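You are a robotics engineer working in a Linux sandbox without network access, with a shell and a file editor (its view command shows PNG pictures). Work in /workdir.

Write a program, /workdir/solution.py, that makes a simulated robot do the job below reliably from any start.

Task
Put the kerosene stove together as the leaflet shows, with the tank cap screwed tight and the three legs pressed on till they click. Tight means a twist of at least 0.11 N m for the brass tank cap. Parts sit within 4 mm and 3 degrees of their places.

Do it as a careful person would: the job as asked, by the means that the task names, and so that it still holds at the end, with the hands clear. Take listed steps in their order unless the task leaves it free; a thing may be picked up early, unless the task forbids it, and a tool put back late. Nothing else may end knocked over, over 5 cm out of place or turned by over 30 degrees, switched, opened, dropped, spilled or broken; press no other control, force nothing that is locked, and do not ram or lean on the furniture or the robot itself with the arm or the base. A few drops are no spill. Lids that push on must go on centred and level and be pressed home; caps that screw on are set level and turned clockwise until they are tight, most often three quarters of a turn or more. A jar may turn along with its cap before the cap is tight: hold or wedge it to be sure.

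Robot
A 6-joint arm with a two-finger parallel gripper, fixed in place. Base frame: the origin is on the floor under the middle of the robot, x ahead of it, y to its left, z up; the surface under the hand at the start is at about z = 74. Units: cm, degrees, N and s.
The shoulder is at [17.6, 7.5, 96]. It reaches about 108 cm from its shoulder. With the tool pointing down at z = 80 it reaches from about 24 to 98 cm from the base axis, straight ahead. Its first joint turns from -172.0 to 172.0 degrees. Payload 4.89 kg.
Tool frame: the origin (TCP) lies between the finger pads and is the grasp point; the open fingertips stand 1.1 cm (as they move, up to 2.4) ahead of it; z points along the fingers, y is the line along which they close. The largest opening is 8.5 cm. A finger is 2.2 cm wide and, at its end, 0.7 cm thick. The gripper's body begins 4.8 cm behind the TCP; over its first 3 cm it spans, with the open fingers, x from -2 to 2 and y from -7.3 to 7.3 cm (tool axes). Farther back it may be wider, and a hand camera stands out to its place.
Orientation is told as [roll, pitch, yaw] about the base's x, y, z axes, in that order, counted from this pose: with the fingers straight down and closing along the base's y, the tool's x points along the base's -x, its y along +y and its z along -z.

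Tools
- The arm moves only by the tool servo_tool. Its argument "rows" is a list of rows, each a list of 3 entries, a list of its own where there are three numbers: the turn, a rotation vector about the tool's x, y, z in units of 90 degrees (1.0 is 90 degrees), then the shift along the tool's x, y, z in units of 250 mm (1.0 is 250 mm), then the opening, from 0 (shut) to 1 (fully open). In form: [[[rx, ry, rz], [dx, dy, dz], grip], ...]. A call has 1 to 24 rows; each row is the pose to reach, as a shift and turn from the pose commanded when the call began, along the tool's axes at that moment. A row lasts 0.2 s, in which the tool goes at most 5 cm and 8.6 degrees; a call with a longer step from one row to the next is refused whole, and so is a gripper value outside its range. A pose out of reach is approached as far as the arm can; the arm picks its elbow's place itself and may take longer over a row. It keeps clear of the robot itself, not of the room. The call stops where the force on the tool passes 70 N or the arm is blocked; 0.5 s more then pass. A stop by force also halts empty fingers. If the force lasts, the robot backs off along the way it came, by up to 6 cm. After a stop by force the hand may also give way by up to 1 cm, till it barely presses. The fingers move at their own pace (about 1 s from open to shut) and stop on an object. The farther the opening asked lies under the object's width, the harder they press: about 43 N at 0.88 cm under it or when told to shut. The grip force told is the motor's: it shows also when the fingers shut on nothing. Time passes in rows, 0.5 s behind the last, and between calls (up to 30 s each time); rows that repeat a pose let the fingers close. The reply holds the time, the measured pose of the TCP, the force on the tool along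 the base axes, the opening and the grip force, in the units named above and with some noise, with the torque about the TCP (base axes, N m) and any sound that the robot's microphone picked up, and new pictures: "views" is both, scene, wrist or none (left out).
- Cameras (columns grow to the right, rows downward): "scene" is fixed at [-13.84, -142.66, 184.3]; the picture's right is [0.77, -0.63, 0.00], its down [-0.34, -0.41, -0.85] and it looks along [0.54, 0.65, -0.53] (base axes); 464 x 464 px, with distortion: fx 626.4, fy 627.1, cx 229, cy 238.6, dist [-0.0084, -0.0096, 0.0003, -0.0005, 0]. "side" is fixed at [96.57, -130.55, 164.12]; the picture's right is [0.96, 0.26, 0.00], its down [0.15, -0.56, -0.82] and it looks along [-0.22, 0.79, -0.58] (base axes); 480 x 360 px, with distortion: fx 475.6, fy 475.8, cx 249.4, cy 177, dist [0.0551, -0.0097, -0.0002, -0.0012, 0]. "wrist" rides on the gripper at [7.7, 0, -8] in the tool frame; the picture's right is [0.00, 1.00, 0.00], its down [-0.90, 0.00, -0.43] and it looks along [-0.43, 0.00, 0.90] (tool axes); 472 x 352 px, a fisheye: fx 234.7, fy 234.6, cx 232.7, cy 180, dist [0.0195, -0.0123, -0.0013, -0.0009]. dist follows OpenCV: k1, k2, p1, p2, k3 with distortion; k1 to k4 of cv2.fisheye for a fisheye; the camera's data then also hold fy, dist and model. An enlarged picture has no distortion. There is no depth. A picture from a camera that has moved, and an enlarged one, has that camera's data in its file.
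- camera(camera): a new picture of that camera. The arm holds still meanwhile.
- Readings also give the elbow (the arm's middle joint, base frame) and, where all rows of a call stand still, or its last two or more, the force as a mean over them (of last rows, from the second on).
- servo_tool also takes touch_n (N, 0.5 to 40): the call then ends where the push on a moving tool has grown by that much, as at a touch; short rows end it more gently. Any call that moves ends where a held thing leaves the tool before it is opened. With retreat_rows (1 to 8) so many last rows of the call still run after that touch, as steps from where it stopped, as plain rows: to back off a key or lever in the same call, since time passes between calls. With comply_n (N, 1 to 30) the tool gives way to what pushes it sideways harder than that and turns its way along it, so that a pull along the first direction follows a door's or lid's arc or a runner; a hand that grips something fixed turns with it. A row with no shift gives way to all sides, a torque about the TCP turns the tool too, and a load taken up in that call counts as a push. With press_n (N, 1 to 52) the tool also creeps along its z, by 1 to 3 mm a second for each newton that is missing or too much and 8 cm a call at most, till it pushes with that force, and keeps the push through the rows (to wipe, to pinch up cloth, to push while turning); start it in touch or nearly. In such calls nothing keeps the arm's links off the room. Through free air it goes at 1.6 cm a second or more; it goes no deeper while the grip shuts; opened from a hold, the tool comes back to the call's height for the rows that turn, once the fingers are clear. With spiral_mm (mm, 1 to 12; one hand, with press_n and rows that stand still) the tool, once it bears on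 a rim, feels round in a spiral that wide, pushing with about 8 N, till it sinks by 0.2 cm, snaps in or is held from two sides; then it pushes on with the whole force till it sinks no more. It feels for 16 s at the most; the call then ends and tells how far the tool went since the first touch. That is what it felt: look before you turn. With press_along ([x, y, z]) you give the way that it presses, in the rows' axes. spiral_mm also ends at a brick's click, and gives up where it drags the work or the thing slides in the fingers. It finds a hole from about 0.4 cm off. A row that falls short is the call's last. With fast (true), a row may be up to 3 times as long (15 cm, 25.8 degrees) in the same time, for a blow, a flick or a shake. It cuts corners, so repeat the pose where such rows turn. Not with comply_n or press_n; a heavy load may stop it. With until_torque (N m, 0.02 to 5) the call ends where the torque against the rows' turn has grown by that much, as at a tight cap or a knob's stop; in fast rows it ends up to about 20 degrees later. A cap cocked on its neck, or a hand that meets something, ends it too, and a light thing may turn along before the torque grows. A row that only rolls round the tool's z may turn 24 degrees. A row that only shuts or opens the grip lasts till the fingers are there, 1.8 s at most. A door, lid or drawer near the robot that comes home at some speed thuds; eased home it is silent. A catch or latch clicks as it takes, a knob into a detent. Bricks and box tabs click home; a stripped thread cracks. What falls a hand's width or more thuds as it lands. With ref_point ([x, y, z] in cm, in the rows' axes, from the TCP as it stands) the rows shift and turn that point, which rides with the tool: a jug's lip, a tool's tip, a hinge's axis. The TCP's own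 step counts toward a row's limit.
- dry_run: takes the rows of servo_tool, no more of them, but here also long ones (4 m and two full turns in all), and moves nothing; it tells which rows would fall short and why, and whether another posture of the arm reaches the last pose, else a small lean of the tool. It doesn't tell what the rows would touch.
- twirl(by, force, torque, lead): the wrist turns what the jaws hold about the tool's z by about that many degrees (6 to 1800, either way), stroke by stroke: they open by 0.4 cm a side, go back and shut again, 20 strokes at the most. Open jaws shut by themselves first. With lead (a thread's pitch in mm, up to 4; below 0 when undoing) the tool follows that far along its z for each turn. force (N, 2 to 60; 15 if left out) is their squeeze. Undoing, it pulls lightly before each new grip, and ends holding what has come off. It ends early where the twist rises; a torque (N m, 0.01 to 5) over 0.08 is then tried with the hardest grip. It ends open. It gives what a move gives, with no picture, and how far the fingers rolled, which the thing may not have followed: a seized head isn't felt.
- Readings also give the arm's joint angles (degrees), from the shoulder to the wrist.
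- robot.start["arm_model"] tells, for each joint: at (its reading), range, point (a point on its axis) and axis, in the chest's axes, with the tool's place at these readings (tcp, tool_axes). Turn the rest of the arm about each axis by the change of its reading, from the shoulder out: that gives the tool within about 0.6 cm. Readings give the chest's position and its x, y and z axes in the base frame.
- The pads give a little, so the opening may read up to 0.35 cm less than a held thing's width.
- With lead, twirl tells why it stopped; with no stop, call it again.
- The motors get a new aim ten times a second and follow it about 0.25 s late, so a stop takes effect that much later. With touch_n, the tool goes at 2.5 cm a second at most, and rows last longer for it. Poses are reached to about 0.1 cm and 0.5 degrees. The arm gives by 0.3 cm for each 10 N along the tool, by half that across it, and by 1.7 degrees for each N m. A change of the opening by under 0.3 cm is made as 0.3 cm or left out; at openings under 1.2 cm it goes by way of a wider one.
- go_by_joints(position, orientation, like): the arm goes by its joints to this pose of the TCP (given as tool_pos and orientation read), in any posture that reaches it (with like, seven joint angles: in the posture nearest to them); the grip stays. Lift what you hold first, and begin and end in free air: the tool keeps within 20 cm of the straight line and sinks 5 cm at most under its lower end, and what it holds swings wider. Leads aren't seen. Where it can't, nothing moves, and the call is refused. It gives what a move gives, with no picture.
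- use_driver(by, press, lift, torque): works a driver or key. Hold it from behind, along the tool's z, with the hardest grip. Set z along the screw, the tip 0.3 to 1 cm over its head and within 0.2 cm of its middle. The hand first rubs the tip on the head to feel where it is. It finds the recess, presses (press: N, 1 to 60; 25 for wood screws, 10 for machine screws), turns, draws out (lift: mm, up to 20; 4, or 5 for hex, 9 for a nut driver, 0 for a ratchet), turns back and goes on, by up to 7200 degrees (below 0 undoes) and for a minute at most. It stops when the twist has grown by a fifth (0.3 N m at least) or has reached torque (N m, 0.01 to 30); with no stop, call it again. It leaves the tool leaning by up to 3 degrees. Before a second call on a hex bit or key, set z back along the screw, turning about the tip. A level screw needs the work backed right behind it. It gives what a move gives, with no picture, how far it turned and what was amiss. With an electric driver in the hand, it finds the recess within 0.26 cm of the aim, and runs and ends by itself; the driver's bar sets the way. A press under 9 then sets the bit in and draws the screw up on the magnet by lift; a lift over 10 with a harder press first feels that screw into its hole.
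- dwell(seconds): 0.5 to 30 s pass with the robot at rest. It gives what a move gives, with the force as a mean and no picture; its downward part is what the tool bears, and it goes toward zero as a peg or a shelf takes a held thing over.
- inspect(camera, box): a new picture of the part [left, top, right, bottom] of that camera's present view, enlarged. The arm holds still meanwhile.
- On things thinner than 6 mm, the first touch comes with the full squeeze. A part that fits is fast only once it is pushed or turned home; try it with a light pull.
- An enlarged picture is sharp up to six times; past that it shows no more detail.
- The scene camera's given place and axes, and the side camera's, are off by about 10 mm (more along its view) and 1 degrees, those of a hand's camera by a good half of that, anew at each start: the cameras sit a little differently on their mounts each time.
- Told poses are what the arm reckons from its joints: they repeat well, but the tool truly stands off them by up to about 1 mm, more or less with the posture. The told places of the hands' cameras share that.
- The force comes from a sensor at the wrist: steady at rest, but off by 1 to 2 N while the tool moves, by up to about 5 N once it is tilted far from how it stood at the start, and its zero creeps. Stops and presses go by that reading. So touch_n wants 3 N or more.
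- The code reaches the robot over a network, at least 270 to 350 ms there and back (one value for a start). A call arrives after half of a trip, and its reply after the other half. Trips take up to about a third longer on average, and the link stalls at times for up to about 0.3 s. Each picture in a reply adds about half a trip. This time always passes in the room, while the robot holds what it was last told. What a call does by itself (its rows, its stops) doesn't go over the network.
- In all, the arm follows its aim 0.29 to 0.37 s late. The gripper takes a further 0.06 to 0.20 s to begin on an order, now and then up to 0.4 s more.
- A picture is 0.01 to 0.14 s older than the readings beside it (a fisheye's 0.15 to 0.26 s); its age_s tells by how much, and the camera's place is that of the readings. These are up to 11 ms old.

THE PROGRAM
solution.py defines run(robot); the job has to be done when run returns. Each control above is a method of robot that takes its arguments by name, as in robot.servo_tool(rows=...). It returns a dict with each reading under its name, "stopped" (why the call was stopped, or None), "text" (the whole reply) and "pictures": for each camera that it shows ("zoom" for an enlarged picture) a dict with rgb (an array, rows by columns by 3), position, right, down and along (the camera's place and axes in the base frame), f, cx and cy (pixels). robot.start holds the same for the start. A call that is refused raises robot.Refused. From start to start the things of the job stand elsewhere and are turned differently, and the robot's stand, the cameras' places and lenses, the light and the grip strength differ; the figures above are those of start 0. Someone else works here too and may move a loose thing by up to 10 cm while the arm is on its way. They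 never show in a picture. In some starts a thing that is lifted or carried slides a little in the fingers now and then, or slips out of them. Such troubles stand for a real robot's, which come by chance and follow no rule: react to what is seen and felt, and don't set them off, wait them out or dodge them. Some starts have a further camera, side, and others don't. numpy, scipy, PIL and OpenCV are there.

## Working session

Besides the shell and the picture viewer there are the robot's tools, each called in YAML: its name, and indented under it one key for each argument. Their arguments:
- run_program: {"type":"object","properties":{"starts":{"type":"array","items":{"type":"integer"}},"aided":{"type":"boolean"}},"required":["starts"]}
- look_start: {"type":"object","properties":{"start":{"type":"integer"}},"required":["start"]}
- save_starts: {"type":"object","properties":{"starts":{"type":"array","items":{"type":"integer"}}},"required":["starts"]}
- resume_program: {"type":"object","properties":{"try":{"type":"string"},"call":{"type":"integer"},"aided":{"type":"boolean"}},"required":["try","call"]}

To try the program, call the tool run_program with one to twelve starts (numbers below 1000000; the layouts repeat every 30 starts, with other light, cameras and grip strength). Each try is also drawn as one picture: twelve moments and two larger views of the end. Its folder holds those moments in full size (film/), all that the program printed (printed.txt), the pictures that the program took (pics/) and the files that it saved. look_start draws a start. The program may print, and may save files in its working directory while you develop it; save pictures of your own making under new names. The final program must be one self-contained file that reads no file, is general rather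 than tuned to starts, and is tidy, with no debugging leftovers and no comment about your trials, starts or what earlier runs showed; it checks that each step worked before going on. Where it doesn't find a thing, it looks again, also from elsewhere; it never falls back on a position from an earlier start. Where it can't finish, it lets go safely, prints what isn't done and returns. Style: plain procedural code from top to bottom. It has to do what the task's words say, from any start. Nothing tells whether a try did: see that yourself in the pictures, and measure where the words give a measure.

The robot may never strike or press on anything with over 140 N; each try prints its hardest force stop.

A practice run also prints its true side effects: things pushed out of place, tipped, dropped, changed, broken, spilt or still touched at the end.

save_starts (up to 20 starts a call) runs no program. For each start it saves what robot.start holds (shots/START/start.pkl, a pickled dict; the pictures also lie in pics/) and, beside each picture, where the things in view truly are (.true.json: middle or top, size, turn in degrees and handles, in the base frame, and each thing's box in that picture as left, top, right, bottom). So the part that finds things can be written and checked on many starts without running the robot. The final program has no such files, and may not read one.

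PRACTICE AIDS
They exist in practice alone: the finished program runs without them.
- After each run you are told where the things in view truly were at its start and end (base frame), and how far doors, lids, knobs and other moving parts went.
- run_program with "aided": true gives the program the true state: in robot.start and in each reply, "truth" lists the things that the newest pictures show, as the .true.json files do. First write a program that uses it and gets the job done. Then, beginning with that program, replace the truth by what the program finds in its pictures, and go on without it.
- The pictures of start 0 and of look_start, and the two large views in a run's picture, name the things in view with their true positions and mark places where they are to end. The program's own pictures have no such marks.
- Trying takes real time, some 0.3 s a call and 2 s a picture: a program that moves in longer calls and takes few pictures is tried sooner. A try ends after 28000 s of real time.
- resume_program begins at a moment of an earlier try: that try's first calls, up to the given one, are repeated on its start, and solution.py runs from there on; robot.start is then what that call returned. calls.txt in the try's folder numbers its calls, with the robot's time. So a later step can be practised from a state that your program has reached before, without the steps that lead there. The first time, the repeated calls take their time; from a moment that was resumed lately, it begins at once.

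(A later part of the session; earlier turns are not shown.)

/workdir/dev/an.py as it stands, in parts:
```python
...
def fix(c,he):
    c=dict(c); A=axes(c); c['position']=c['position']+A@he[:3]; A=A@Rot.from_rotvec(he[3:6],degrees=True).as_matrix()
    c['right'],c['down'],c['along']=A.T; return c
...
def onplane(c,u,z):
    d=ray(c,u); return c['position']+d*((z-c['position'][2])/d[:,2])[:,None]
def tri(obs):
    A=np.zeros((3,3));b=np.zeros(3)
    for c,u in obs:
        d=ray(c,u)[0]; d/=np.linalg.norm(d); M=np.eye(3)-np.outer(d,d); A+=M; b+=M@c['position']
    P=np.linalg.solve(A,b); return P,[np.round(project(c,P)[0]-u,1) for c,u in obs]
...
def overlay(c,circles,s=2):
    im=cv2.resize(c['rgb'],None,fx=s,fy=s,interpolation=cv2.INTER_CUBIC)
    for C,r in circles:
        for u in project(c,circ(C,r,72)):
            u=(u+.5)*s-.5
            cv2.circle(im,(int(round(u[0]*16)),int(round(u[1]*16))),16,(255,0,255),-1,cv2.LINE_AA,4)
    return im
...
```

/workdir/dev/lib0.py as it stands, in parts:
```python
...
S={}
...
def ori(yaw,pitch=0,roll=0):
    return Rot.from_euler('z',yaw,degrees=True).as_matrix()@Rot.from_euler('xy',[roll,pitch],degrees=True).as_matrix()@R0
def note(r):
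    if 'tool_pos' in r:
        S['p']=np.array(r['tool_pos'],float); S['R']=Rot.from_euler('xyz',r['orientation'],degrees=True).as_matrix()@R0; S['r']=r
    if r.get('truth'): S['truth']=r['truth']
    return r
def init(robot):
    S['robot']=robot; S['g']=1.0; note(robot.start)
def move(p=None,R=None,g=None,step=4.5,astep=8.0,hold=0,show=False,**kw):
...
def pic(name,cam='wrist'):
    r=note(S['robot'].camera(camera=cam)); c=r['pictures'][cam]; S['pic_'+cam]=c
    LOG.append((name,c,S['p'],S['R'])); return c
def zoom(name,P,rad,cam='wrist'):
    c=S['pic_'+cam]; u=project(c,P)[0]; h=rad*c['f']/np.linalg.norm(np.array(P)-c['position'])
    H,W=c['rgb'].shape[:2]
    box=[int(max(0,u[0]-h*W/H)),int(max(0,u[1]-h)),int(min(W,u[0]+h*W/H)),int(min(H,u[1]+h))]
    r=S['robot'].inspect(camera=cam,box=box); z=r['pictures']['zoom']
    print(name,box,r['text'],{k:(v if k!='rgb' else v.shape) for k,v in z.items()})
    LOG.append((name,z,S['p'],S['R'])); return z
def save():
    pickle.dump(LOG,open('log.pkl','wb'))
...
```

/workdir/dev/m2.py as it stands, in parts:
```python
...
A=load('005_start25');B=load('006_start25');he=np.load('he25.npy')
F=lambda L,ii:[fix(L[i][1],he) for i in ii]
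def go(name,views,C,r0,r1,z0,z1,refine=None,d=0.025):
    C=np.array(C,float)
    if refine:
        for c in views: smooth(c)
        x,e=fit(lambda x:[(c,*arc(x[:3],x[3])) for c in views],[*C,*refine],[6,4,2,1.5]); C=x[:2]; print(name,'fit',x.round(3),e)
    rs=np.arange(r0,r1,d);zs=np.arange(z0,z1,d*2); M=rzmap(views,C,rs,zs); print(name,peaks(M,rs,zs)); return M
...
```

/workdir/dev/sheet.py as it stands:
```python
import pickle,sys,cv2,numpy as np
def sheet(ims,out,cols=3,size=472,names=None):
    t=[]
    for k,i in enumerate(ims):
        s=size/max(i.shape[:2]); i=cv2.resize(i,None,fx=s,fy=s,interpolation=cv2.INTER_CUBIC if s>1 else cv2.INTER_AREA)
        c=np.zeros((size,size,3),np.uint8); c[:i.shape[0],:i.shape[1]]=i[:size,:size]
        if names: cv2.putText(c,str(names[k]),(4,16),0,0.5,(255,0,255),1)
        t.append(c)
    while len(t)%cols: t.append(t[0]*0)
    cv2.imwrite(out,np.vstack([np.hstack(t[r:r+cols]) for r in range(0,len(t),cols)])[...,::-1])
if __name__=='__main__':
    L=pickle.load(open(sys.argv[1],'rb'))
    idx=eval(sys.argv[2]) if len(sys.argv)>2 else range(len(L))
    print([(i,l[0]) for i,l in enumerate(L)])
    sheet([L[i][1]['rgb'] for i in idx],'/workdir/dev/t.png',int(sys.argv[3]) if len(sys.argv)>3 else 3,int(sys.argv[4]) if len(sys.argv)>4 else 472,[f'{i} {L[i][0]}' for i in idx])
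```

```bash
cd /workdir/dev; cat > m3.py <<'E'
exec(open('m2.py').read().split("go('burner'")[0])
def U(xy): return (np.array(xy)%472).astype(float)
P,e=tri([(fix(A[41][1],he),U((1189,1720))),(fix(A[43][1],he),U((1662,1647))),(fix(B[41][1],he),U((1216,1681)))]);print('tip',P,e)
go('leg',F(A,(41,43))+F(B,(41,)),P[:2],0.1,1.2,87,91,(88.9,1.0),0.0125)
go('legb',F(A,(41,))+F(B,(42,)),P[:2],0.4,1.2,74.5,76.5,None,0.0125)
go('neck',F(A,(1,4,7,10))+F(B,(16,22,28)),[54.29,3.16],0.6,1.6,78.5,82,(81.5,1.0),0.0125)
go('stud',F(A,(1,4,7,10))+F(B,(17,23)),[59.34,14.98],0.15,0.7,78.5,81,(80.5,.3),0.0125)
for nm,pp in (('h1',[(33,(1293,1098)),(35,(1777,1202))]),):
    c=fix(A[35][1],he); H=onplane(c,[U((1777,1202)),U((1620,1064)),U((1579,1268))],74.25);print(H,np.linalg.norm(H-H.mean(0),axis=1),H.mean(0))
    go('hole',F(A,(33,35))+F(B,(36,)),H[0,:2],0.3,0.9,73.6,74.8,(74.25,.55),0.0125)
    go('hole',F(A,(33,35))+F(B,(36,)),H[1,:2],0.3,0.9,73.6,74.8,(74.25,.55),0.0125)
P,e=tri([(fix(A[29][1],he),U((244,1182))),(fix(A[31][1],he),U((714,1177))),(fix(B[34][1],he),U((1663,1203)))]);print('cross',P,e)
go('support',F(A,(29,31))+F(B,(34,)),P[:2],6.8,8.8,73.5,75.5)
c=fix(A[31][1],he);print(np.linalg.norm(onplane(c,[U((727,1033)),U((859,1190)),U((702,1321)),U((570,1164))],P[2])-P,axis=1))
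C=[64.115,37.57]
ims=[overlay(fix(B[36][1],he),[(C+[75.8],7.15),(C+[75.8],7.43),(C+[74.05],6.85),(C+[74.25],12.95)]),overlay(fix(A[35][1],he),[(C+[75.8],7.15),(C+[75.8],7.43),(C+[74.05],6.85),(C+[74.25],12.95)]),
 overlay(fix(B[34][1],he),[([*P[:2],74.5],7.6),([*P[:2],74.5],8.4)]),overlay(fix(B[32][1],he),[([40.315,-7.409,74.8],3.88),([40.315,-7.409,76.3],.6)])]
sheet(ims,'t.png',2,900)
E
python3 m3.py
```

```text
tip [43.40538971 25.94003418 89.74885227] [array([-1.5, -1.8]), array([-3.8,  1.4]), array([-8.5,  4.1])]
leg fit [43.255 26.013 88.904  0.995] 0.19550760504023815
leg [(0.21, 90.1, 6.06), (0.42, 89.68, 5.38), (0.22, 89.83, 5.2), (0.99, 88.93, 5.08), (0.42, 89.25, 4.99), (0.24, 87.48, 4.87), (0.45, 87.98, 4.87), (0.22, 89.43, 4.79), (0.44, 89.1, 4.72), (0.21, 89.58, 4.71), (0.22, 87.78, 4.71), (0.22, 88.58, 4.69), (0.44, 87.8, 4.66), (0.22, 89.08, 4.58)]
legb [(0.69, 74.5, 2.1), (0.66, 76.33, 1.98), (0.66, 76.18, 1.95), (0.94, 74.53, 1.93), (1.01, 74.63, 1.93), (1.18, 74.83, 1.89), (0.69, 75.45, 1.86), (0.7, 75.08, 1.85), (0.7, 75.58, 1.84), (1.19, 75.23, 1.83), (0.93, 76.48, 1.82), (0.96, 76.38, 1.81), (1.11, 75.48, 1.81), (0.4, 75.55, 1.79)]
neck fit [54.299  3.174 81.515  0.92 ] 0.8153001708744613
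neck [(0.85, 81.6, 6.64), (0.94, 81.5, 5.72), (1.14, 81.25, 4.47), (1.12, 81.03, 4.37), (1.09, 78.83, 3.46), (0.95, 80.65, 3.41), (0.6, 80.38, 2.99), (1.12, 79.2, 2.98), (1.1, 79.88, 2.98), (1.12, 79.43, 2.97), (1.19, 79.8, 2.96), (1.11, 79.7, 2.91), (1.46, 80.3, 2.78), (1.5, 80.18, 2.78)]
stud fit [59.333 14.95  80.553  0.297] 0.14662140581314598
stud [(0.3, 80.55, 8.61), (0.41, 78.85, 4.32), (0.3, 79.33, 3.72), (0.68, 79.43, 3.14)]
[[56.96548428 46.55259335 74.25      ]
 [59.86637883 26.94241928 74.25      ]
 [75.37107859 39.19210461 74.25      ]] [11.45708476 11.42077321 11.42031468] [64.06764723 37.56237242 74.25      ]
hole fit [57.003 46.471 74.366  0.6  ] 0.1832703462484262
hole [(0.6, 74.38, 5.81), (0.5, 74.18, 4.9), (0.3, 74.65, 4.56), (0.3, 74.35, 4.47), (0.3, 74.08, 4.29), (0.48, 74.78, 4.02), (0.38, 73.6, 3.29), (0.9, 73.6, 2.4)]
hole fit [59.904 26.921 74.26   0.601] 0.2032693350661119
hole [(0.59, 74.28, 5.33), (0.32, 74.1, 4.0), (0.32, 74.4, 3.99), (0.39, 73.78, 3.27)]
cross [ 73.91485857 -18.43174317  77.12916824] [array([0.6, 3.2]), array([ 1.2, -2. ]), array([ 0.2, -2.3])]
support [(8.38, 74.55, 4.71), (8.58, 74.3, 4.48), (7.3, 74.25, 4.48), (7.73, 73.95, 4.05), (7.55, 74.1, 3.98), (7.05, 75.15, 3.85), (7.18, 74.8, 3.84), (7.88, 73.6, 3.78), (7.48, 73.75, 3.61), (8.35, 75.25, 3.55), (7.43, 75.0, 3.39), (8.8, 73.5, 3.23), (8.65, 74.85, 3.03), (7.75, 75.45, 2.08)]
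[ 9.79428791  9.924986   10.09353452 10.03843343]
```

View /workdir/dev/t.png

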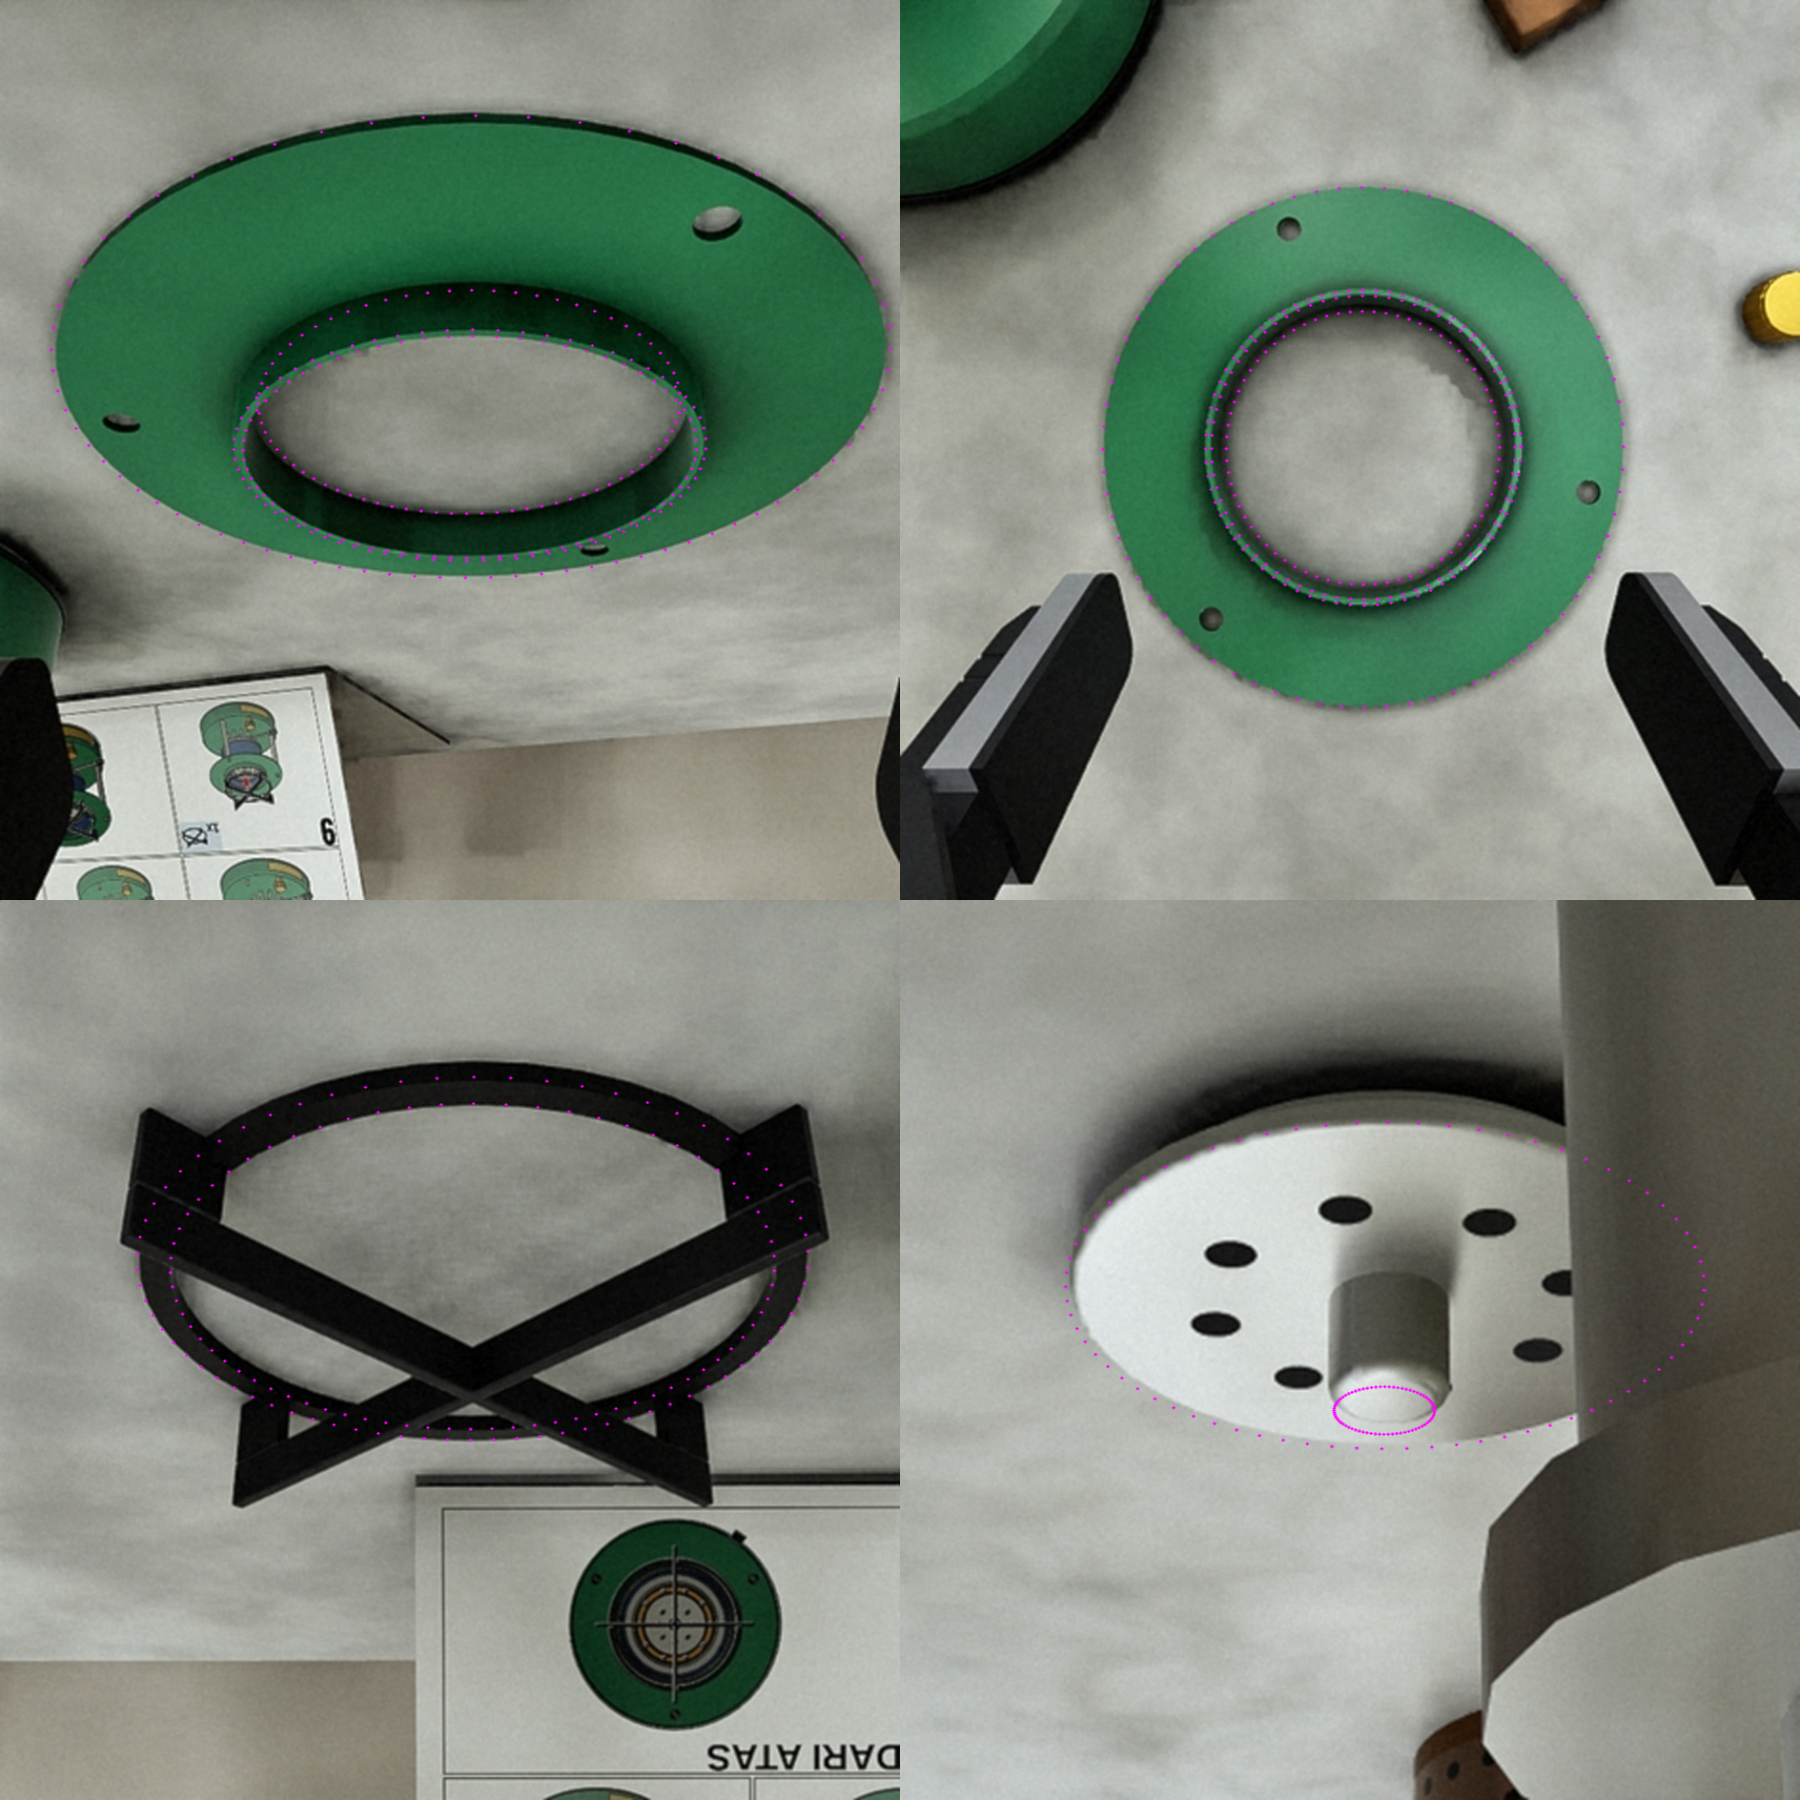

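```bash
cd /workdir; cat > dev/e3.py <<'E'
def err(p,R):
    return np.round(S['p']-p,2),np.round(Rot.from_matrix(S['R']@R.T).as_rotvec(degrees=True),2)
def run(robot):
    init(robot)
    move(S['p']*[1,1,0]+[0,0,104])
    for p,yaw in (([54,-10,95],0),([76,5,100],40),([55,-30,90],-60),([55,-30,88],-60),([55,-30,85],-60),([55,-12,85],0)):
        R=ori(yaw)
        for k in range(3):
            r=move(p,R); print(k,r['time'],*err(p,R),r['contact_force'])
        r=note(robot.dwell(seconds=0.5)); print('dwell',r['time'],*err(p,R),r['contact_force'])
    p=np.array([55,-12,78.]);R=ori(0)
    for w in (0,1.5,3.0,5,7.6,8.5):
        move(p,R,w/8.5); r=move(p,R,w/8.5,hold=3); o=r['opening']
        r=move(p-[0,0,4],R,step=0.3,touch_n=4); print(w,o,r['tool_pos'],r['contact_force'],r['stopped'])
        r=note(robot.dwell(seconds=0.5)); print('   ',r['tool_pos'],r['contact_force'])
    r=move(p+[0,0,3],R,0.5); print(r['text'])
    for w in (8.5,4,2,0):
        move(g=w/8.5,hold=5)
        pic('f'); zoom('fz',S['p']-[0,0,1],4.5)
    print(robot.dry_run(rows=[[[0,0,0],[-2,0,0],1]]))
    save()
E
cat dev/lib0.py dev/e3.py > solution.py
```

```text
(no output)
```

run_program:
  starts: [25]
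  aided: true

```text
start 25: the program ran to its end; ended at 95 s after 63 calls; force stops 0; side effects: none; picture: runs/007_start25/film.png
truly, at the start (base frame, cm): stove tank middle [65.0, 5.0, 79.1], turned -90.0 degrees; narrow flame sleeve middle [44.4, -25.2, 77.3], turned 79.0 degrees; wide flame sleeve middle [47.5, -39.3, 78.1], turned -171.0 degrees; heat jacket middle [72.8, -44.4, 78.9], turned -8.0 degrees; flame spreader middle [40.3, -7.5, 75.1], turned 104.0 degrees; stove top ring middle [64.1, 37.4, 74.8], turned -82.0 degrees; pan support middle [74.0, -18.5, 75.6], turned -45.0 degrees; brass tank cap middle [45.2, 45.1, 74.7], turned 108.0 degrees; stove leg middle [43.2, 25.9, 82.6], turned -100.0 degrees; stove leg middle [42.2, 20.2, 82.6], turned -100.0 degrees; stove leg middle [41.2, 14.5, 82.6], turned -100.0 degrees; peg board middle [42.2, 20.2, 75.4], turned -100.0 degrees; stove leaflet middle [95.0, 0.7, 87.3], turned -90.0 degrees
truly, at the end (base frame, cm): stove tank middle [65.0, 5.0, 79.1], turned -90.0 degrees; narrow flame sleeve middle [44.4, -25.2, 77.3], turned 79.0 degrees; wide flame sleeve middle [47.5, -39.3, 78.1], turned -171.0 degrees; heat jacket middle [72.8, -44.4, 78.9], turned -8.0 degrees; flame spreader middle [40.3, -7.5, 75.1], turned 104.0 degrees; stove top ring middle [64.1, 37.4, 74.8], turned -82.0 degrees; pan support middle [74.0, -18.5, 75.6], turned -45.0 degrees; brass tank cap middle [45.2, 45.1, 74.7], turned 108.0 degrees; stove leg middle [43.2, 25.9, 82.6], turned -100.0 degrees; stove leg middle [42.2, 20.2, 82.6], turned -100.0 degrees; stove leg middle [41.2, 14.5, 82.6], turned -100.0 degrees; peg board middle [42.2, 20.2, 75.4], turned -100.0 degrees; stove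 leaflet middle [95.0, 0.7, 87.3], turned -90.0 degrees
 (472, 472, 3)}
fz [111, 151, 351, 331] 1.52 times; it has an f, cx and cy of its own {'position': array([ 47.24, -11.88,  88.92]), 'right': array([-2.0e-04,  1.0e+00,  2.5e-03]), 'down': array([ 9.006e-01, -8.000e-04,  4.346e-01]), 'along': array([ 0.4346,  0.0023, -0.9006]), 'f': 356.7, 'cx': 239.9, 'cy': 111.0, 'age_s': 0.238, 'rgb': (472, 472, 3)}
{'stopped': None, 'text': 'would fall short: row 1 (row 1: joint 3 at its end (1 is at the shoulder); short by 7.4 cm and 0.0 degrees; no clear posture reaches the last pose from here)', 'would fall short': 'row 1 (row 1: joint 3 at its end (1 is at the shoulder); short by 7.4 cm and 0.0 degrees; no clear posture reaches the last pose from here)', 'truth': [{'name': 'stove tank', 'centre': [65.0, 5.0, 79.1], 'size': [25.0, 25.0, 10.2], 'yaw': -90.0, 'tilt': 0, 'foot_top_z': [74.0, 84.2]}, {'name': 'narrow flame sleeve', 'centre': [44.4, -25.2, 77.3], 'size': [7.2, 7.2, 6.6], 'yaw': 79.0, 'tilt': 0, 'foot_top_z': [74.0, 80.6]}, {'name': 'wide flame sleeve', 'centre': [47.5, -39.3, 78.1], 'size': [10.2, 10.2, 8.2], 'yaw': -171.0, 'tilt': 0, 'foot_top_z': [74.0, 82.2]}, {'name': 'heat jacket', 'centre': [72.8, -44.4, 78.9], 'size': [12.6, 12.6, 9.8], 'yaw': -8.0, 'tilt': 0, 'foot_top_z': [74.0, 83.8]}, {'name': 'flame spreader', 'centre': [40.3, -7.5, 75.1], 'size': [7.4, 7.4, 2.2], 'yaw': 104.0, 'tilt': 0, 'foot_top_z': [74.0, 76.2]}, {'name': 'stove top ring', 'centre': [64.1, 37.4, 74.8], 'size': [24.4, 24.4, 1.7], 'yaw': -82.0, 'tilt': 0, 'foot_top_z': [74.0, 75.7]}, {'name': 'pan support', 'centre': [74.0, -18.5, 75.6], 'size': [18.8, 18.8, 3.2], 'yaw': -45.0, 'tilt': 0, 'foot_top_z': [74.0, 77.2]}, {'name': 'brass tank cap', 'centre': [45.2, 45.1, 74.7], 'size': [2.9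, 2.9, 1.5], 'yaw': 108.0, 'tilt': 0, 'foot_top_z': [74.0, 75.5]}, {'name': 'stove leg', 'centre': [43.2, 25.9, 82.6], 'size': [1.9, 1.9, 14.4], 'yaw': -100.0, 'tilt': 0, 'foot_top_z': [75.4, 89.8]}, {'name': 'stove leg', 'centre': [42.2, 20.2, 82.6], 'size': [1.9, 1.9, 14.4], 'yaw': -100.0, 'tilt': 0, 'foot_top_z': [75.4, 89.8]}, {'name': 'stove leg', 'centre': [41.2, 14.5, 82.6], 'size': [1.9, 1.9, 14.4], 'yaw': -100.0, 'tilt': 0, 'foot_top_z': [75.4, 89.8]}, {'name': 'peg board', 'centre': [42.2, 20.2, 75.4], 'size': [17.0, 6.0, 2.8], 'yaw': -100.0, 'tilt': 0, 'foot_top_z': [74.0, 76.8]}, {'name': 'stove leaflet', 'centre': [95.0, 0.7, 87.3], 'size': [42.0, 19.3, 26.5], 'yaw': -90.0, 'tilt': 0, 'foot_top_z': [74.0, 100.5]}], 'pictures': {}}
```

```bash
cd /workdir; cut -c1-420 runs/007_start25/printed.txt | grep -v '^fz'; python3 dev/sheet.py runs/007_start25/log.pkl "[0,2,4,6,1,3,5,7]" 4
```

```text
0 3.6 [-0.02 -0.02 -0.01] [0.1 0.  0. ] [0.0, -0.3, 0.5]
1 4.7 [-0.02 -0.02 -0.01] [0. 0. 0.] [0.1, -0.2, 0.4]
2 5.8 [0.04 0.04 0.01] [0. 0. 0.] [0.3, -0.8, 0.3]
dwell 7.1 [0.04 0.04 0.01] [0. 0. 0.] [-0.3, -0.7, 0.1]
0 9.6 [-0.01  0.02  0.02] [ 0.05 -0.22  0.1 ] [-1.1, -0.5, 0.0]
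1 10.7 [-0.04 -0.01  0.02] [-0.27  0.17  0.  ] [-0.6, -0.3, 0.3]
2 11.8 [ 0.12 -0.01 -0.08] [ 0.05 -0.22 -0.  ] [-0.9, -0.4, 0.4]
dwell 13.0 [ 0.11 -0.02 -0.08] [ 0.05 -0.22 -0.  ] [-0.9, -0.4, 0.4]
0 16.5 [-0.2   0.05  0.02] [ 0.38  0.34 -0.2 ] [0.0, -0.4, 0.3]
1 17.6 [0.05 0.02 0.02] [-0.19  0.12 -0.1 ] [-0.5, -0.4, 0.4]
2 18.7 [0.05 0.02 0.03] [-0.19  0.12 -0.1 ] [-0.5, 0.1, 0.1]
dwell 20.0 [0.05 0.02 0.02] [-0.19  0.12 -0.1 ] [-0.3, -0.3, -0.2]
0 21.1 [-0.08  0.   -0.03] [ 0.15 -0.26  0.4 ] [-0.5, -0.3, 0.5]
1 22.2 [ 0.01 -0.07  0.02] [-0.19  0.12 -0.1 ] [-0.3, 0.2, 0.2]
2 23.3 [-0.01  0.1   0.02] [ 0.2  -0.35 -0.1 ] [-0.8, -0.3, 0.1]
dwell 24.6 [-0.01  0.09  0.03] [ 0.15 -0.26 -0.1 ] [-0.8, -0.4, 0.1]
0 25.6 [ 0.03 -0.09 -0.01] [-0.19  0.12 -0.1 ] [-0.6, -0.2, 0.5]
1 26.8 [-0.01  0.05 -0.02] [ 0.11 -0.4   0.4 ] [-0.5, -0.3, 0.7]
2 27.9 [-0.05 -0.02  0.  ] [ 0.16  0.32 -0.1 ] [-0.5, -0.2, 0.4]
dwell 29.1 [-0.05 -0.01  0.  ] [ 0.16  0.32 -0.1 ] [-0.5, -0.3, 0.5]
0 31.6 [0.04 0.06 0.  ] [-0.1  0.2  0.1] [-0.6, -0.4, 0.3]
1 32.7 [0.05 0.01 0.  ] [ 0.   0.2 -0.1] [-0.4, -0.6, 0.2]
2 33.8 [-0.03 -0.08  0.01] [-0.1 -0.6 -0. ] [-0.4, 0.0, 0.0]
dwell 35.1 [-0.04 -0.06  0.  ] [-0.1 -0.5 -0. ] [-0.3, 0.0, 0.0]
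move [ 55. -12.  74.] time: 41.0; tool_pos: [55.04, -12.02, 76.4]; orientation: [0.1, 0.1, 0.0]; contact_force: [-0.6, 0.0, 1.3]; wrist_torque: [0.03, -0.05, 0.01]; opening: 0.0; finger_force: 32.1; joint angles: [-29.2, 25.9, 0.0, 123.1, 148.9, 90.0, -29.2]; elbow: [22.5, -8.41, 134.2]; joints allow a turn about the tool's z of: [200.0, -140.0]; chest position: [-0.0, 0.01, 95.99]; chest axes: [[1.0, 0.0, 0.0], [0.0
0 0.0 [55.04, -12.02, 76.4] [-0.6, 0.0, 1.3] stopped in row 8: the force on the tool changed by as much as was asked; the commanded pose now lies on the row's line, as far along as the tool got
    [55.04, -12.03, 76.4] [-0.3, -0.2, 0.7]
move [ 55. -12.  74.] time: 48.0; tool_pos: [54.99, -11.97, 76.47]; orientation: [0.1, 0.1, 0.0]; contact_force: [-0.9, 0.0, 1.0]; wrist_torque: [0.01, -0.1, 0.0]; opening: 1.47; finger_force: 0.0; joint angles: [-29.2, 25.8, 0.0, 123.2, 148.8, 90.0, -29.1]; elbow: [22.48, -8.38, 134.29]; joints allow a turn about the tool's z of: [200.0, -140.0]; chest position: [-0.0, 0.01, 95.99]; chest axes: [[1.0, 0.0, 0.0], [0.
1.5 1.47 [54.99, -11.97, 76.47] [-0.9, 0.0, 1.0] stopped in row 8: the force on the tool changed by as much as was asked; the commanded pose now lies on the row's line, as far along as the tool got
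    [55.0, -11.98, 76.47] [-0.8, 0.0, 0.6]
move [ 55. -12.  74.] time: 55.1; tool_pos: [54.91, -12.03, 76.38]; orientation: [0.0, 0.0, 0.0]; contact_force: [-0.8, 0.3, 1.7]; wrist_torque: [-0.03, -0.07, 0.01]; opening: 3.01; finger_force: 0.0; joint angles: [-29.2, 25.8, 0.0, 123.5, 149.3, 90.0, -29.2]; elbow: [22.49, -8.4, 134.29]; joints allow a turn about the tool's z of: [200.0, -140.0]; chest position: [-0.0, 0.01, 95.99]; chest axes: [[1.0, 0.0, 0.0], [
3.0 3.01 [54.91, -12.03, 76.38] [-0.8, 0.3, 1.7] stopped in row 8: the force on the tool changed by as much as was asked; the commanded pose now lies on the row's line, as far along as the tool got
    [54.91, -12.03, 76.38] [-0.7, 0.0, 0.8]
move [ 55. -12.  74.] time: 62.3; tool_pos: [54.96, -11.96, 76.12]; orientation: [0.0, 0.0, 0.0]; contact_force: [-0.3, 0.3, 0.6]; wrist_torque: [-0.03, -0.03, 0.01]; opening: 4.99; finger_force: 0.0; joint angles: [-29.2, 26.2, 0.0, 123.4, 149.6, 90.0, -29.1]; elbow: [22.71, -8.51, 134.1]; joints allow a turn about the tool's z of: [200.0, -140.0]; chest position: [-0.0, 0.01, 95.99]; chest axes: [[1.0, 0.0, 0.0], [
5 4.99 [54.96, -11.96, 76.12] [-0.3, 0.3, 0.6] stopped in row 9: the force on the tool changed by as much as was asked; the commanded pose now lies on the row's line, as far along as the tool got
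    [54.96, -11.97, 76.12] [-0.4, 0.3, 0.6]
move [ 55. -12.  74.] time: 70.0; tool_pos: [54.97, -11.98, 75.47]; orientation: [0.0, -0.1, 0.0]; contact_force: [-1.0, -0.4, 1.2]; wrist_torque: [0.03, -0.11, 0.01]; opening: 7.62; finger_force: 0.3; joint angles: [-29.2, 27.1, 0.0, 123.6, 150.8, 90.0, -29.2]; elbow: [23.22, -8.81, 133.8]; joints allow a turn about the tool's z of: [200.0, -140.0]; chest position: [-0.0, 0.01, 95.99]; chest axes: [[1.0, 0.0, 0.0], 
7.6 7.62 [54.97, -11.98, 75.47] [-1.0, -0.4, 1.2] stopped in row 11: the force on the tool changed by as much as was asked; the commanded pose now lies on the row's line, as far along as the tool got
    [54.97, -11.98, 75.47] [-1.0, -0.6, 0.7]
move [ 55. -12.  74.] time: 77.9; tool_pos: [55.08, -12.09, 75.15]; orientation: [0.0, 0.5, 0.0]; contact_force: [-0.5, 0.0, 0.5]; wrist_torque: [0.02, -0.06, -0.01]; opening: 8.48; finger_force: 0.0; joint angles: [-29.1, 27.7, 0.0, 123.0, 150.2, 90.2, -29.0]; elbow: [23.59, -9.01, 133.59]; joints allow a turn about the tool's z of: [200.0, -140.0]; chest position: [-0.0, 0.01, 95.99]; chest axes: [[1.0, 0.0, 0.0], 
8.5 8.48 [55.08, -12.09, 75.15] [-0.5, 0.0, 0.5] stopped in row 12: the force on the tool changed by as much as was asked; the commanded pose now lies on the row's line, as far along as the tool got
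    [55.08, -12.09, 75.15] [-0.3, 0.1, 1.1]
time: 80.5
tool_pos: [54.93, -11.93, 80.99]
orientation: [0.0, -0.2, 0.0]
contact_force: [-0.7, 0.0, 0.0]
wrist_torque: [0.0, -0.09, -0.01]
opening: 4.22
finger_force: 0.0
joint angles: [-29.2, 19.7, 0.0, 122.3, 142.2, 89.9, -29.2]
elbow: [18.81, -6.4, 136.01]
joints allow a turn about the tool's z of: [200.0, -140.0]
chest position: [-0.01, 0.01, 95.99]
chest axes: [[1.0, 0.0, 0.0001], [0.0, 1.0, 0.0], [-0.0001, 0.0, 1.0]]
{'stopped': None, 'text': 'would fall short: row 1 (row 1: joint 3 at its end (1 is at the shoulder); short by 7.4 cm and 0.0 degrees; no clear posture reaches the last pose from here)', 'would fall short': 'row 1 (row 1: joint 3 at its end (1 is at the shoulder); short by 7.4 cm and 0.0 degrees; no clear posture reaches the last pose from here)', 'truth': [{'name': 'stove tank', 'centre': [65.0, 5.0, 79.1], 'size': 
[(0, 'f'), (1, 'fz'), (2, 'f'), (3, 'fz'), (4, 'f'), (5, 'fz'), (6, 'f'), (7, 'fz')]
```

View /workdir/dev/t.png

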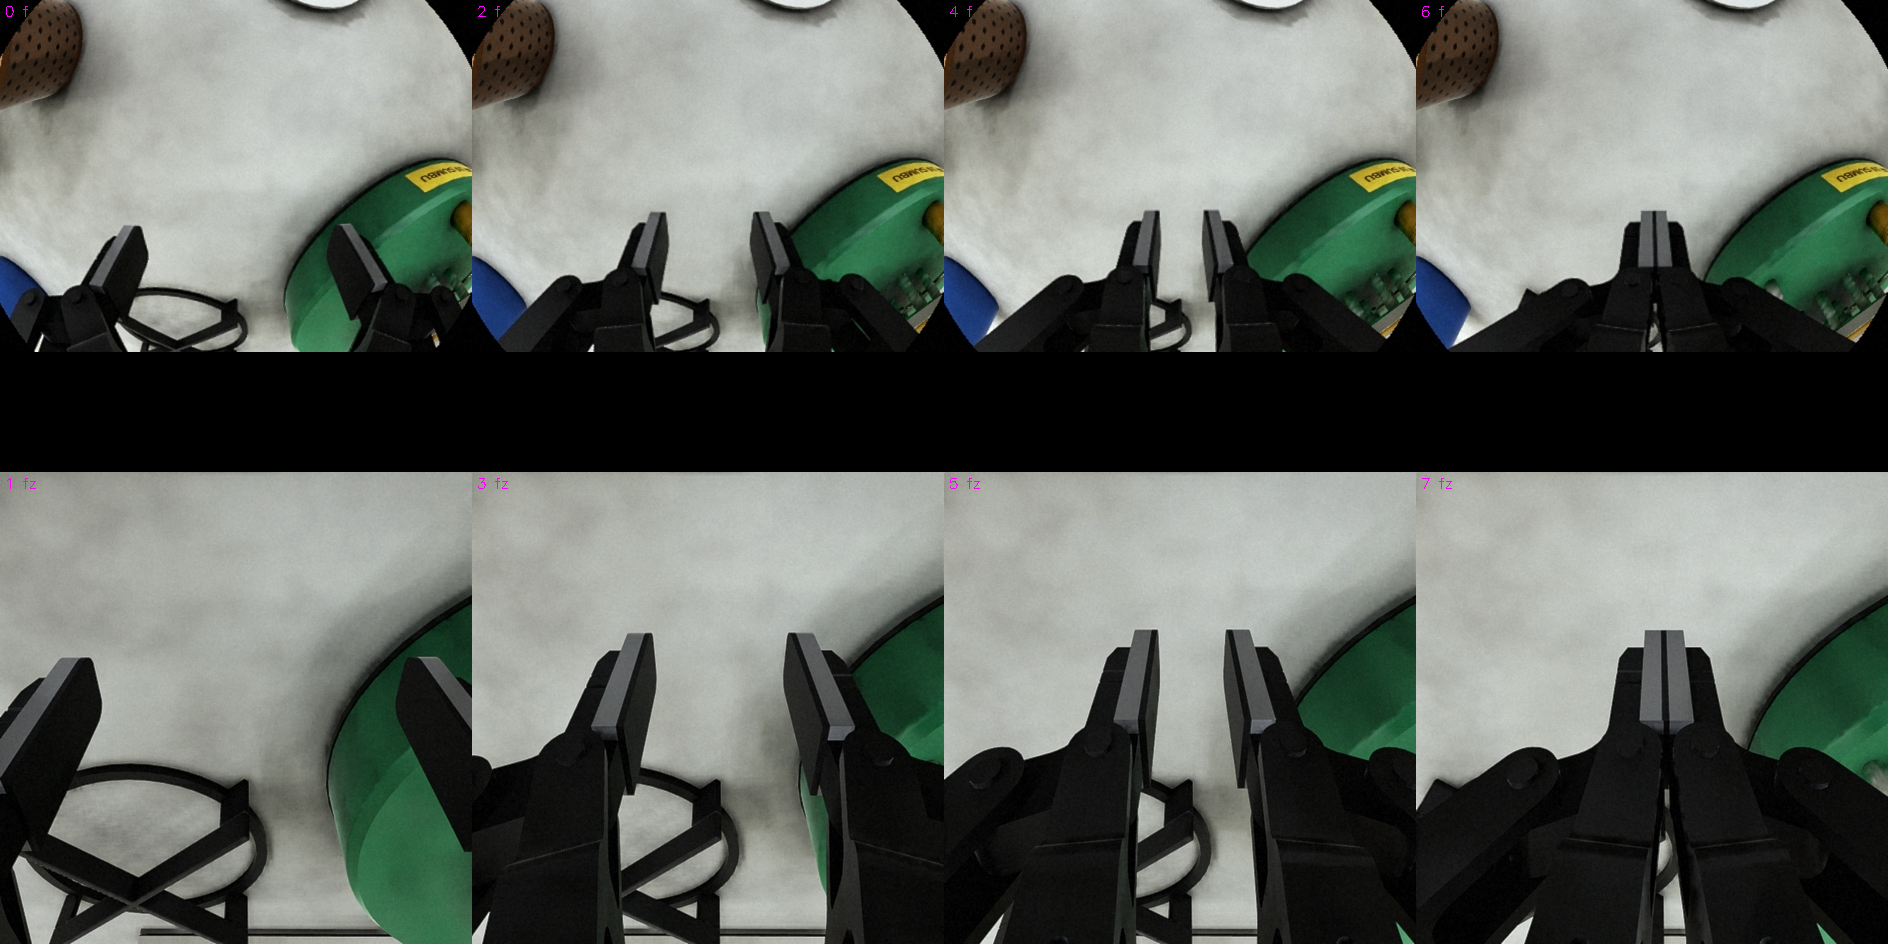

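```bash
cd /workdir; cat > dev/lib1.py <<'E'
import numpy as np, cv2, pickle, time
from scipy.spatial.transform import Rotation as Rot
np.set_printoptions(suppress=True,legacy='1.25')
R0=np.diag([-1.,1,-1])
S={}
LOG=[]
def ori(yaw,pitch=0,roll=0):
    return Rot.from_euler('z',yaw,degrees=True).as_matrix()@Rot.from_euler('xy',[roll,pitch],degrees=True).as_matrix()@R0
def note(r):
    if 'tool_pos' in r:
        S['p']=np.array(r['tool_pos'],float); S['R']=Rot.from_euler('xyz',r['orientation'],degrees=True).as_matrix()@R0; S['r']=r
    if r.get('truth'):
        S['truth']=r['truth']
    return r
def sync(): S['cp'],S['cR']=S['p'].copy(),S['R'].copy()
def init(robot,g=1.0):
    S['robot']=robot; S['g']=g; note(robot.start); sync()
def brief(tag,r=None):
    r=r or S['r']
    extra={k:v for k,v in r.items() if k not in ('text','pictures','truth','time','tool_pos','orientation','contact_force','wrist_torque','opening','finger_force','joint angles','elbow','chest position','chest axes','stopped','arm_model',"joints allow a turn about the tool's z of")}
    print(f"{tag}: t={r['time']} p={r['tool_pos']} o={r['orientation']} F={r['contact_force']} T={r['wrist_torque']} w={r['opening']} g={r['finger_force']} {str(r['stopped'])[:150]} {extra}")
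def move(p=None,R=None,g=None,step=4.5,astep=8.0,hold=0,tag=None,**kw):
    p=S['cp'] if p is None else np.array(p,float); R=S['cR'] if R is None else R
    if g is not None: S['g']=g/8.5
    while True:
        d=S['cR'].T@(p-S['cp']); w=Rot.from_matrix(S['cR'].T@R).as_rotvec(degrees=True)
        n=max(1,int(np.ceil(max(np.linalg.norm(d)/step,np.linalg.norm(w)/astep))))
        m=min(n,24-hold)
        rows=[[list(w*k/n/90),list(d*k/n/25),S['g']] for k in range(1,m+1)]
        rows+=[rows[-1]]*hold
        r=note(S['robot'].servo_tool(rows=rows,**kw))
        if r['stopped'] or 'press_n' in kw or 'comply_n' in kw:
            if 'comply_n' in kw or 'spiral_mm' in kw or np.linalg.norm(w)>1: sync()
            else:
                u=S['cR']@d/np.linalg.norm(d) if np.linalg.norm(d)>1e-6 else S['cR'][:,2]
                S['cp']=S['cp']+u*((S['p']-S['cp'])@u)
        else:
            S['cp']=S['cp']+S['cR']@d*m/n; S['cR']=S['cR']@Rot.from_rotvec(w*m/n,degrees=True).as_matrix()
        if tag or r['stopped']: brief(tag or 'move',r)
        if m==n or r['stopped']: return r
def up(z,**kw): return move(np.r_[S['cp'][:2],z],**kw)
def over(xy,yaw,z,g=None):
    if S['cp'][2]<z: up(z)
    return move(np.r_[xy[:2],z],ori(yaw),g)
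def grip(w,tag=None): return move(g=w,hold=1,tag=tag)
def dwell(tag=None,s=0.5):
    r=note(S['robot'].dwell(seconds=s))
    if tag: brief(tag)
    return r
def look(*names):
    r=S['robot'].camera(camera='side'); t=r['truth']; r=S['robot'].camera(camera='scene'); t=t+[x for x in r['truth'] if x not in t]
    S['truth']=t
    for x in t:
        if any(n in x['name'] for n in names): print('   truth',x)
def T(name,i=0):
    return [t for t in S['truth'] if t['name']==name][i]
def C(name,i=0): return np.array(T(name,i)['centre'][:2])+S.get('off',0)
def D(a): return np.array([np.cos(np.radians(a)),np.sin(np.radians(a))])
def project(c,P):
    q=(np.atleast_2d(P)-c['position'])@np.array([c['right'],c['down'],c['along']]).T
    if c.get('model')=='fisheye':
        r=np.hypot(q[:,0],q[:,1])+1e-9; t=np.arctan2(r,q[:,2]); k=c['dist']
        td=t*(1+k[0]*t**2+k[1]*t**4+k[2]*t**6+k[3]*t**8); x=q[:,0]/r*td; y=q[:,1]/r*td
    else:
        x=q[:,0]/q[:,2]; y=q[:,1]/q[:,2]
    return np.c_[x*c['f']+c['cx'],y*c.get('fy',c['f'])+c['cy']]
def pic(name,cam='wrist'):
    r=S['robot'].camera(camera=cam); c=r['pictures'][cam]; S['pic_'+cam]=c
    LOG.append((name,c,S['p'],S['R'])); return c
def zoom(name,P,rad,cam='wrist'):
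    c=S['pic_'+cam] if cam=='wrist' else S['robot'].start['pictures'].get(cam) or S.get('pic_'+cam) or pic(name,cam); u=project(c,P)[0]; h=rad*c['f']/np.linalg.norm(np.array(P)-c['position'])
    H,W=c['rgb'].shape[:2]
    box=[int(max(0,u[0]-h)),int(max(0,u[1]-h)),int(min(W,u[0]+h)),int(min(H,u[1]+h))]
    r=S['robot'].inspect(camera=cam,box=box); z=r['pictures']['zoom']
    LOG.append((name,z,S['p'],S['R'])); return z
def save():
    pickle.dump(LOG,open('log.pkl','wb'))
def aim(P,yaw,dist,pitch=0):
    R=ori(yaw,pitch); a=R@np.array([-0.43,0,0.903]); c=np.array(P)-a*dist
    return c-R@np.array([7.7,0,-8]),R
def run(robot):
    try: main(robot)
    finally: save()
E
cat > dev/e4.py <<'E'
def main(robot):
    init(robot); S['off']=np.array([0.06,0.1])
    tank=C('stove tank'); neck=tank+10.95*D(190.2)
    c=C('brass tank cap')
    over(c,0,102,5); up(80); up(76.7,tag='at cap'); grip(0,'grip'); up(82,tag='lift'); pic('cap'); zoom('cap',S['p']-[0,0,2],3)
    over(neck,100,102); up(86); pic('cap'); zoom('cap',S['p']-[0,0,3],4)
    up(82,step=0.2,touch_n=4,tag='touch'); dwell('dw'); look('cap')
    zoom('cap',np.r_[neck,82],6,'scene')
    for k in range(16):
        r=move(R=ori(100-20*(k+1)),astep=10,press_n=5,until_torque=0.2,tag=f'turn{k}')
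        if r['stopped'] and 'torque' in r['stopped']: break
    dwell('dw'); look('cap','tank'); zoom('cap',np.r_[neck,82],6,'scene')
    grip(3.8,'open'); up(100); look('cap','tank')
E
cat dev/lib1.py dev/e4.py > solution.py
```

```text
(no output)
```

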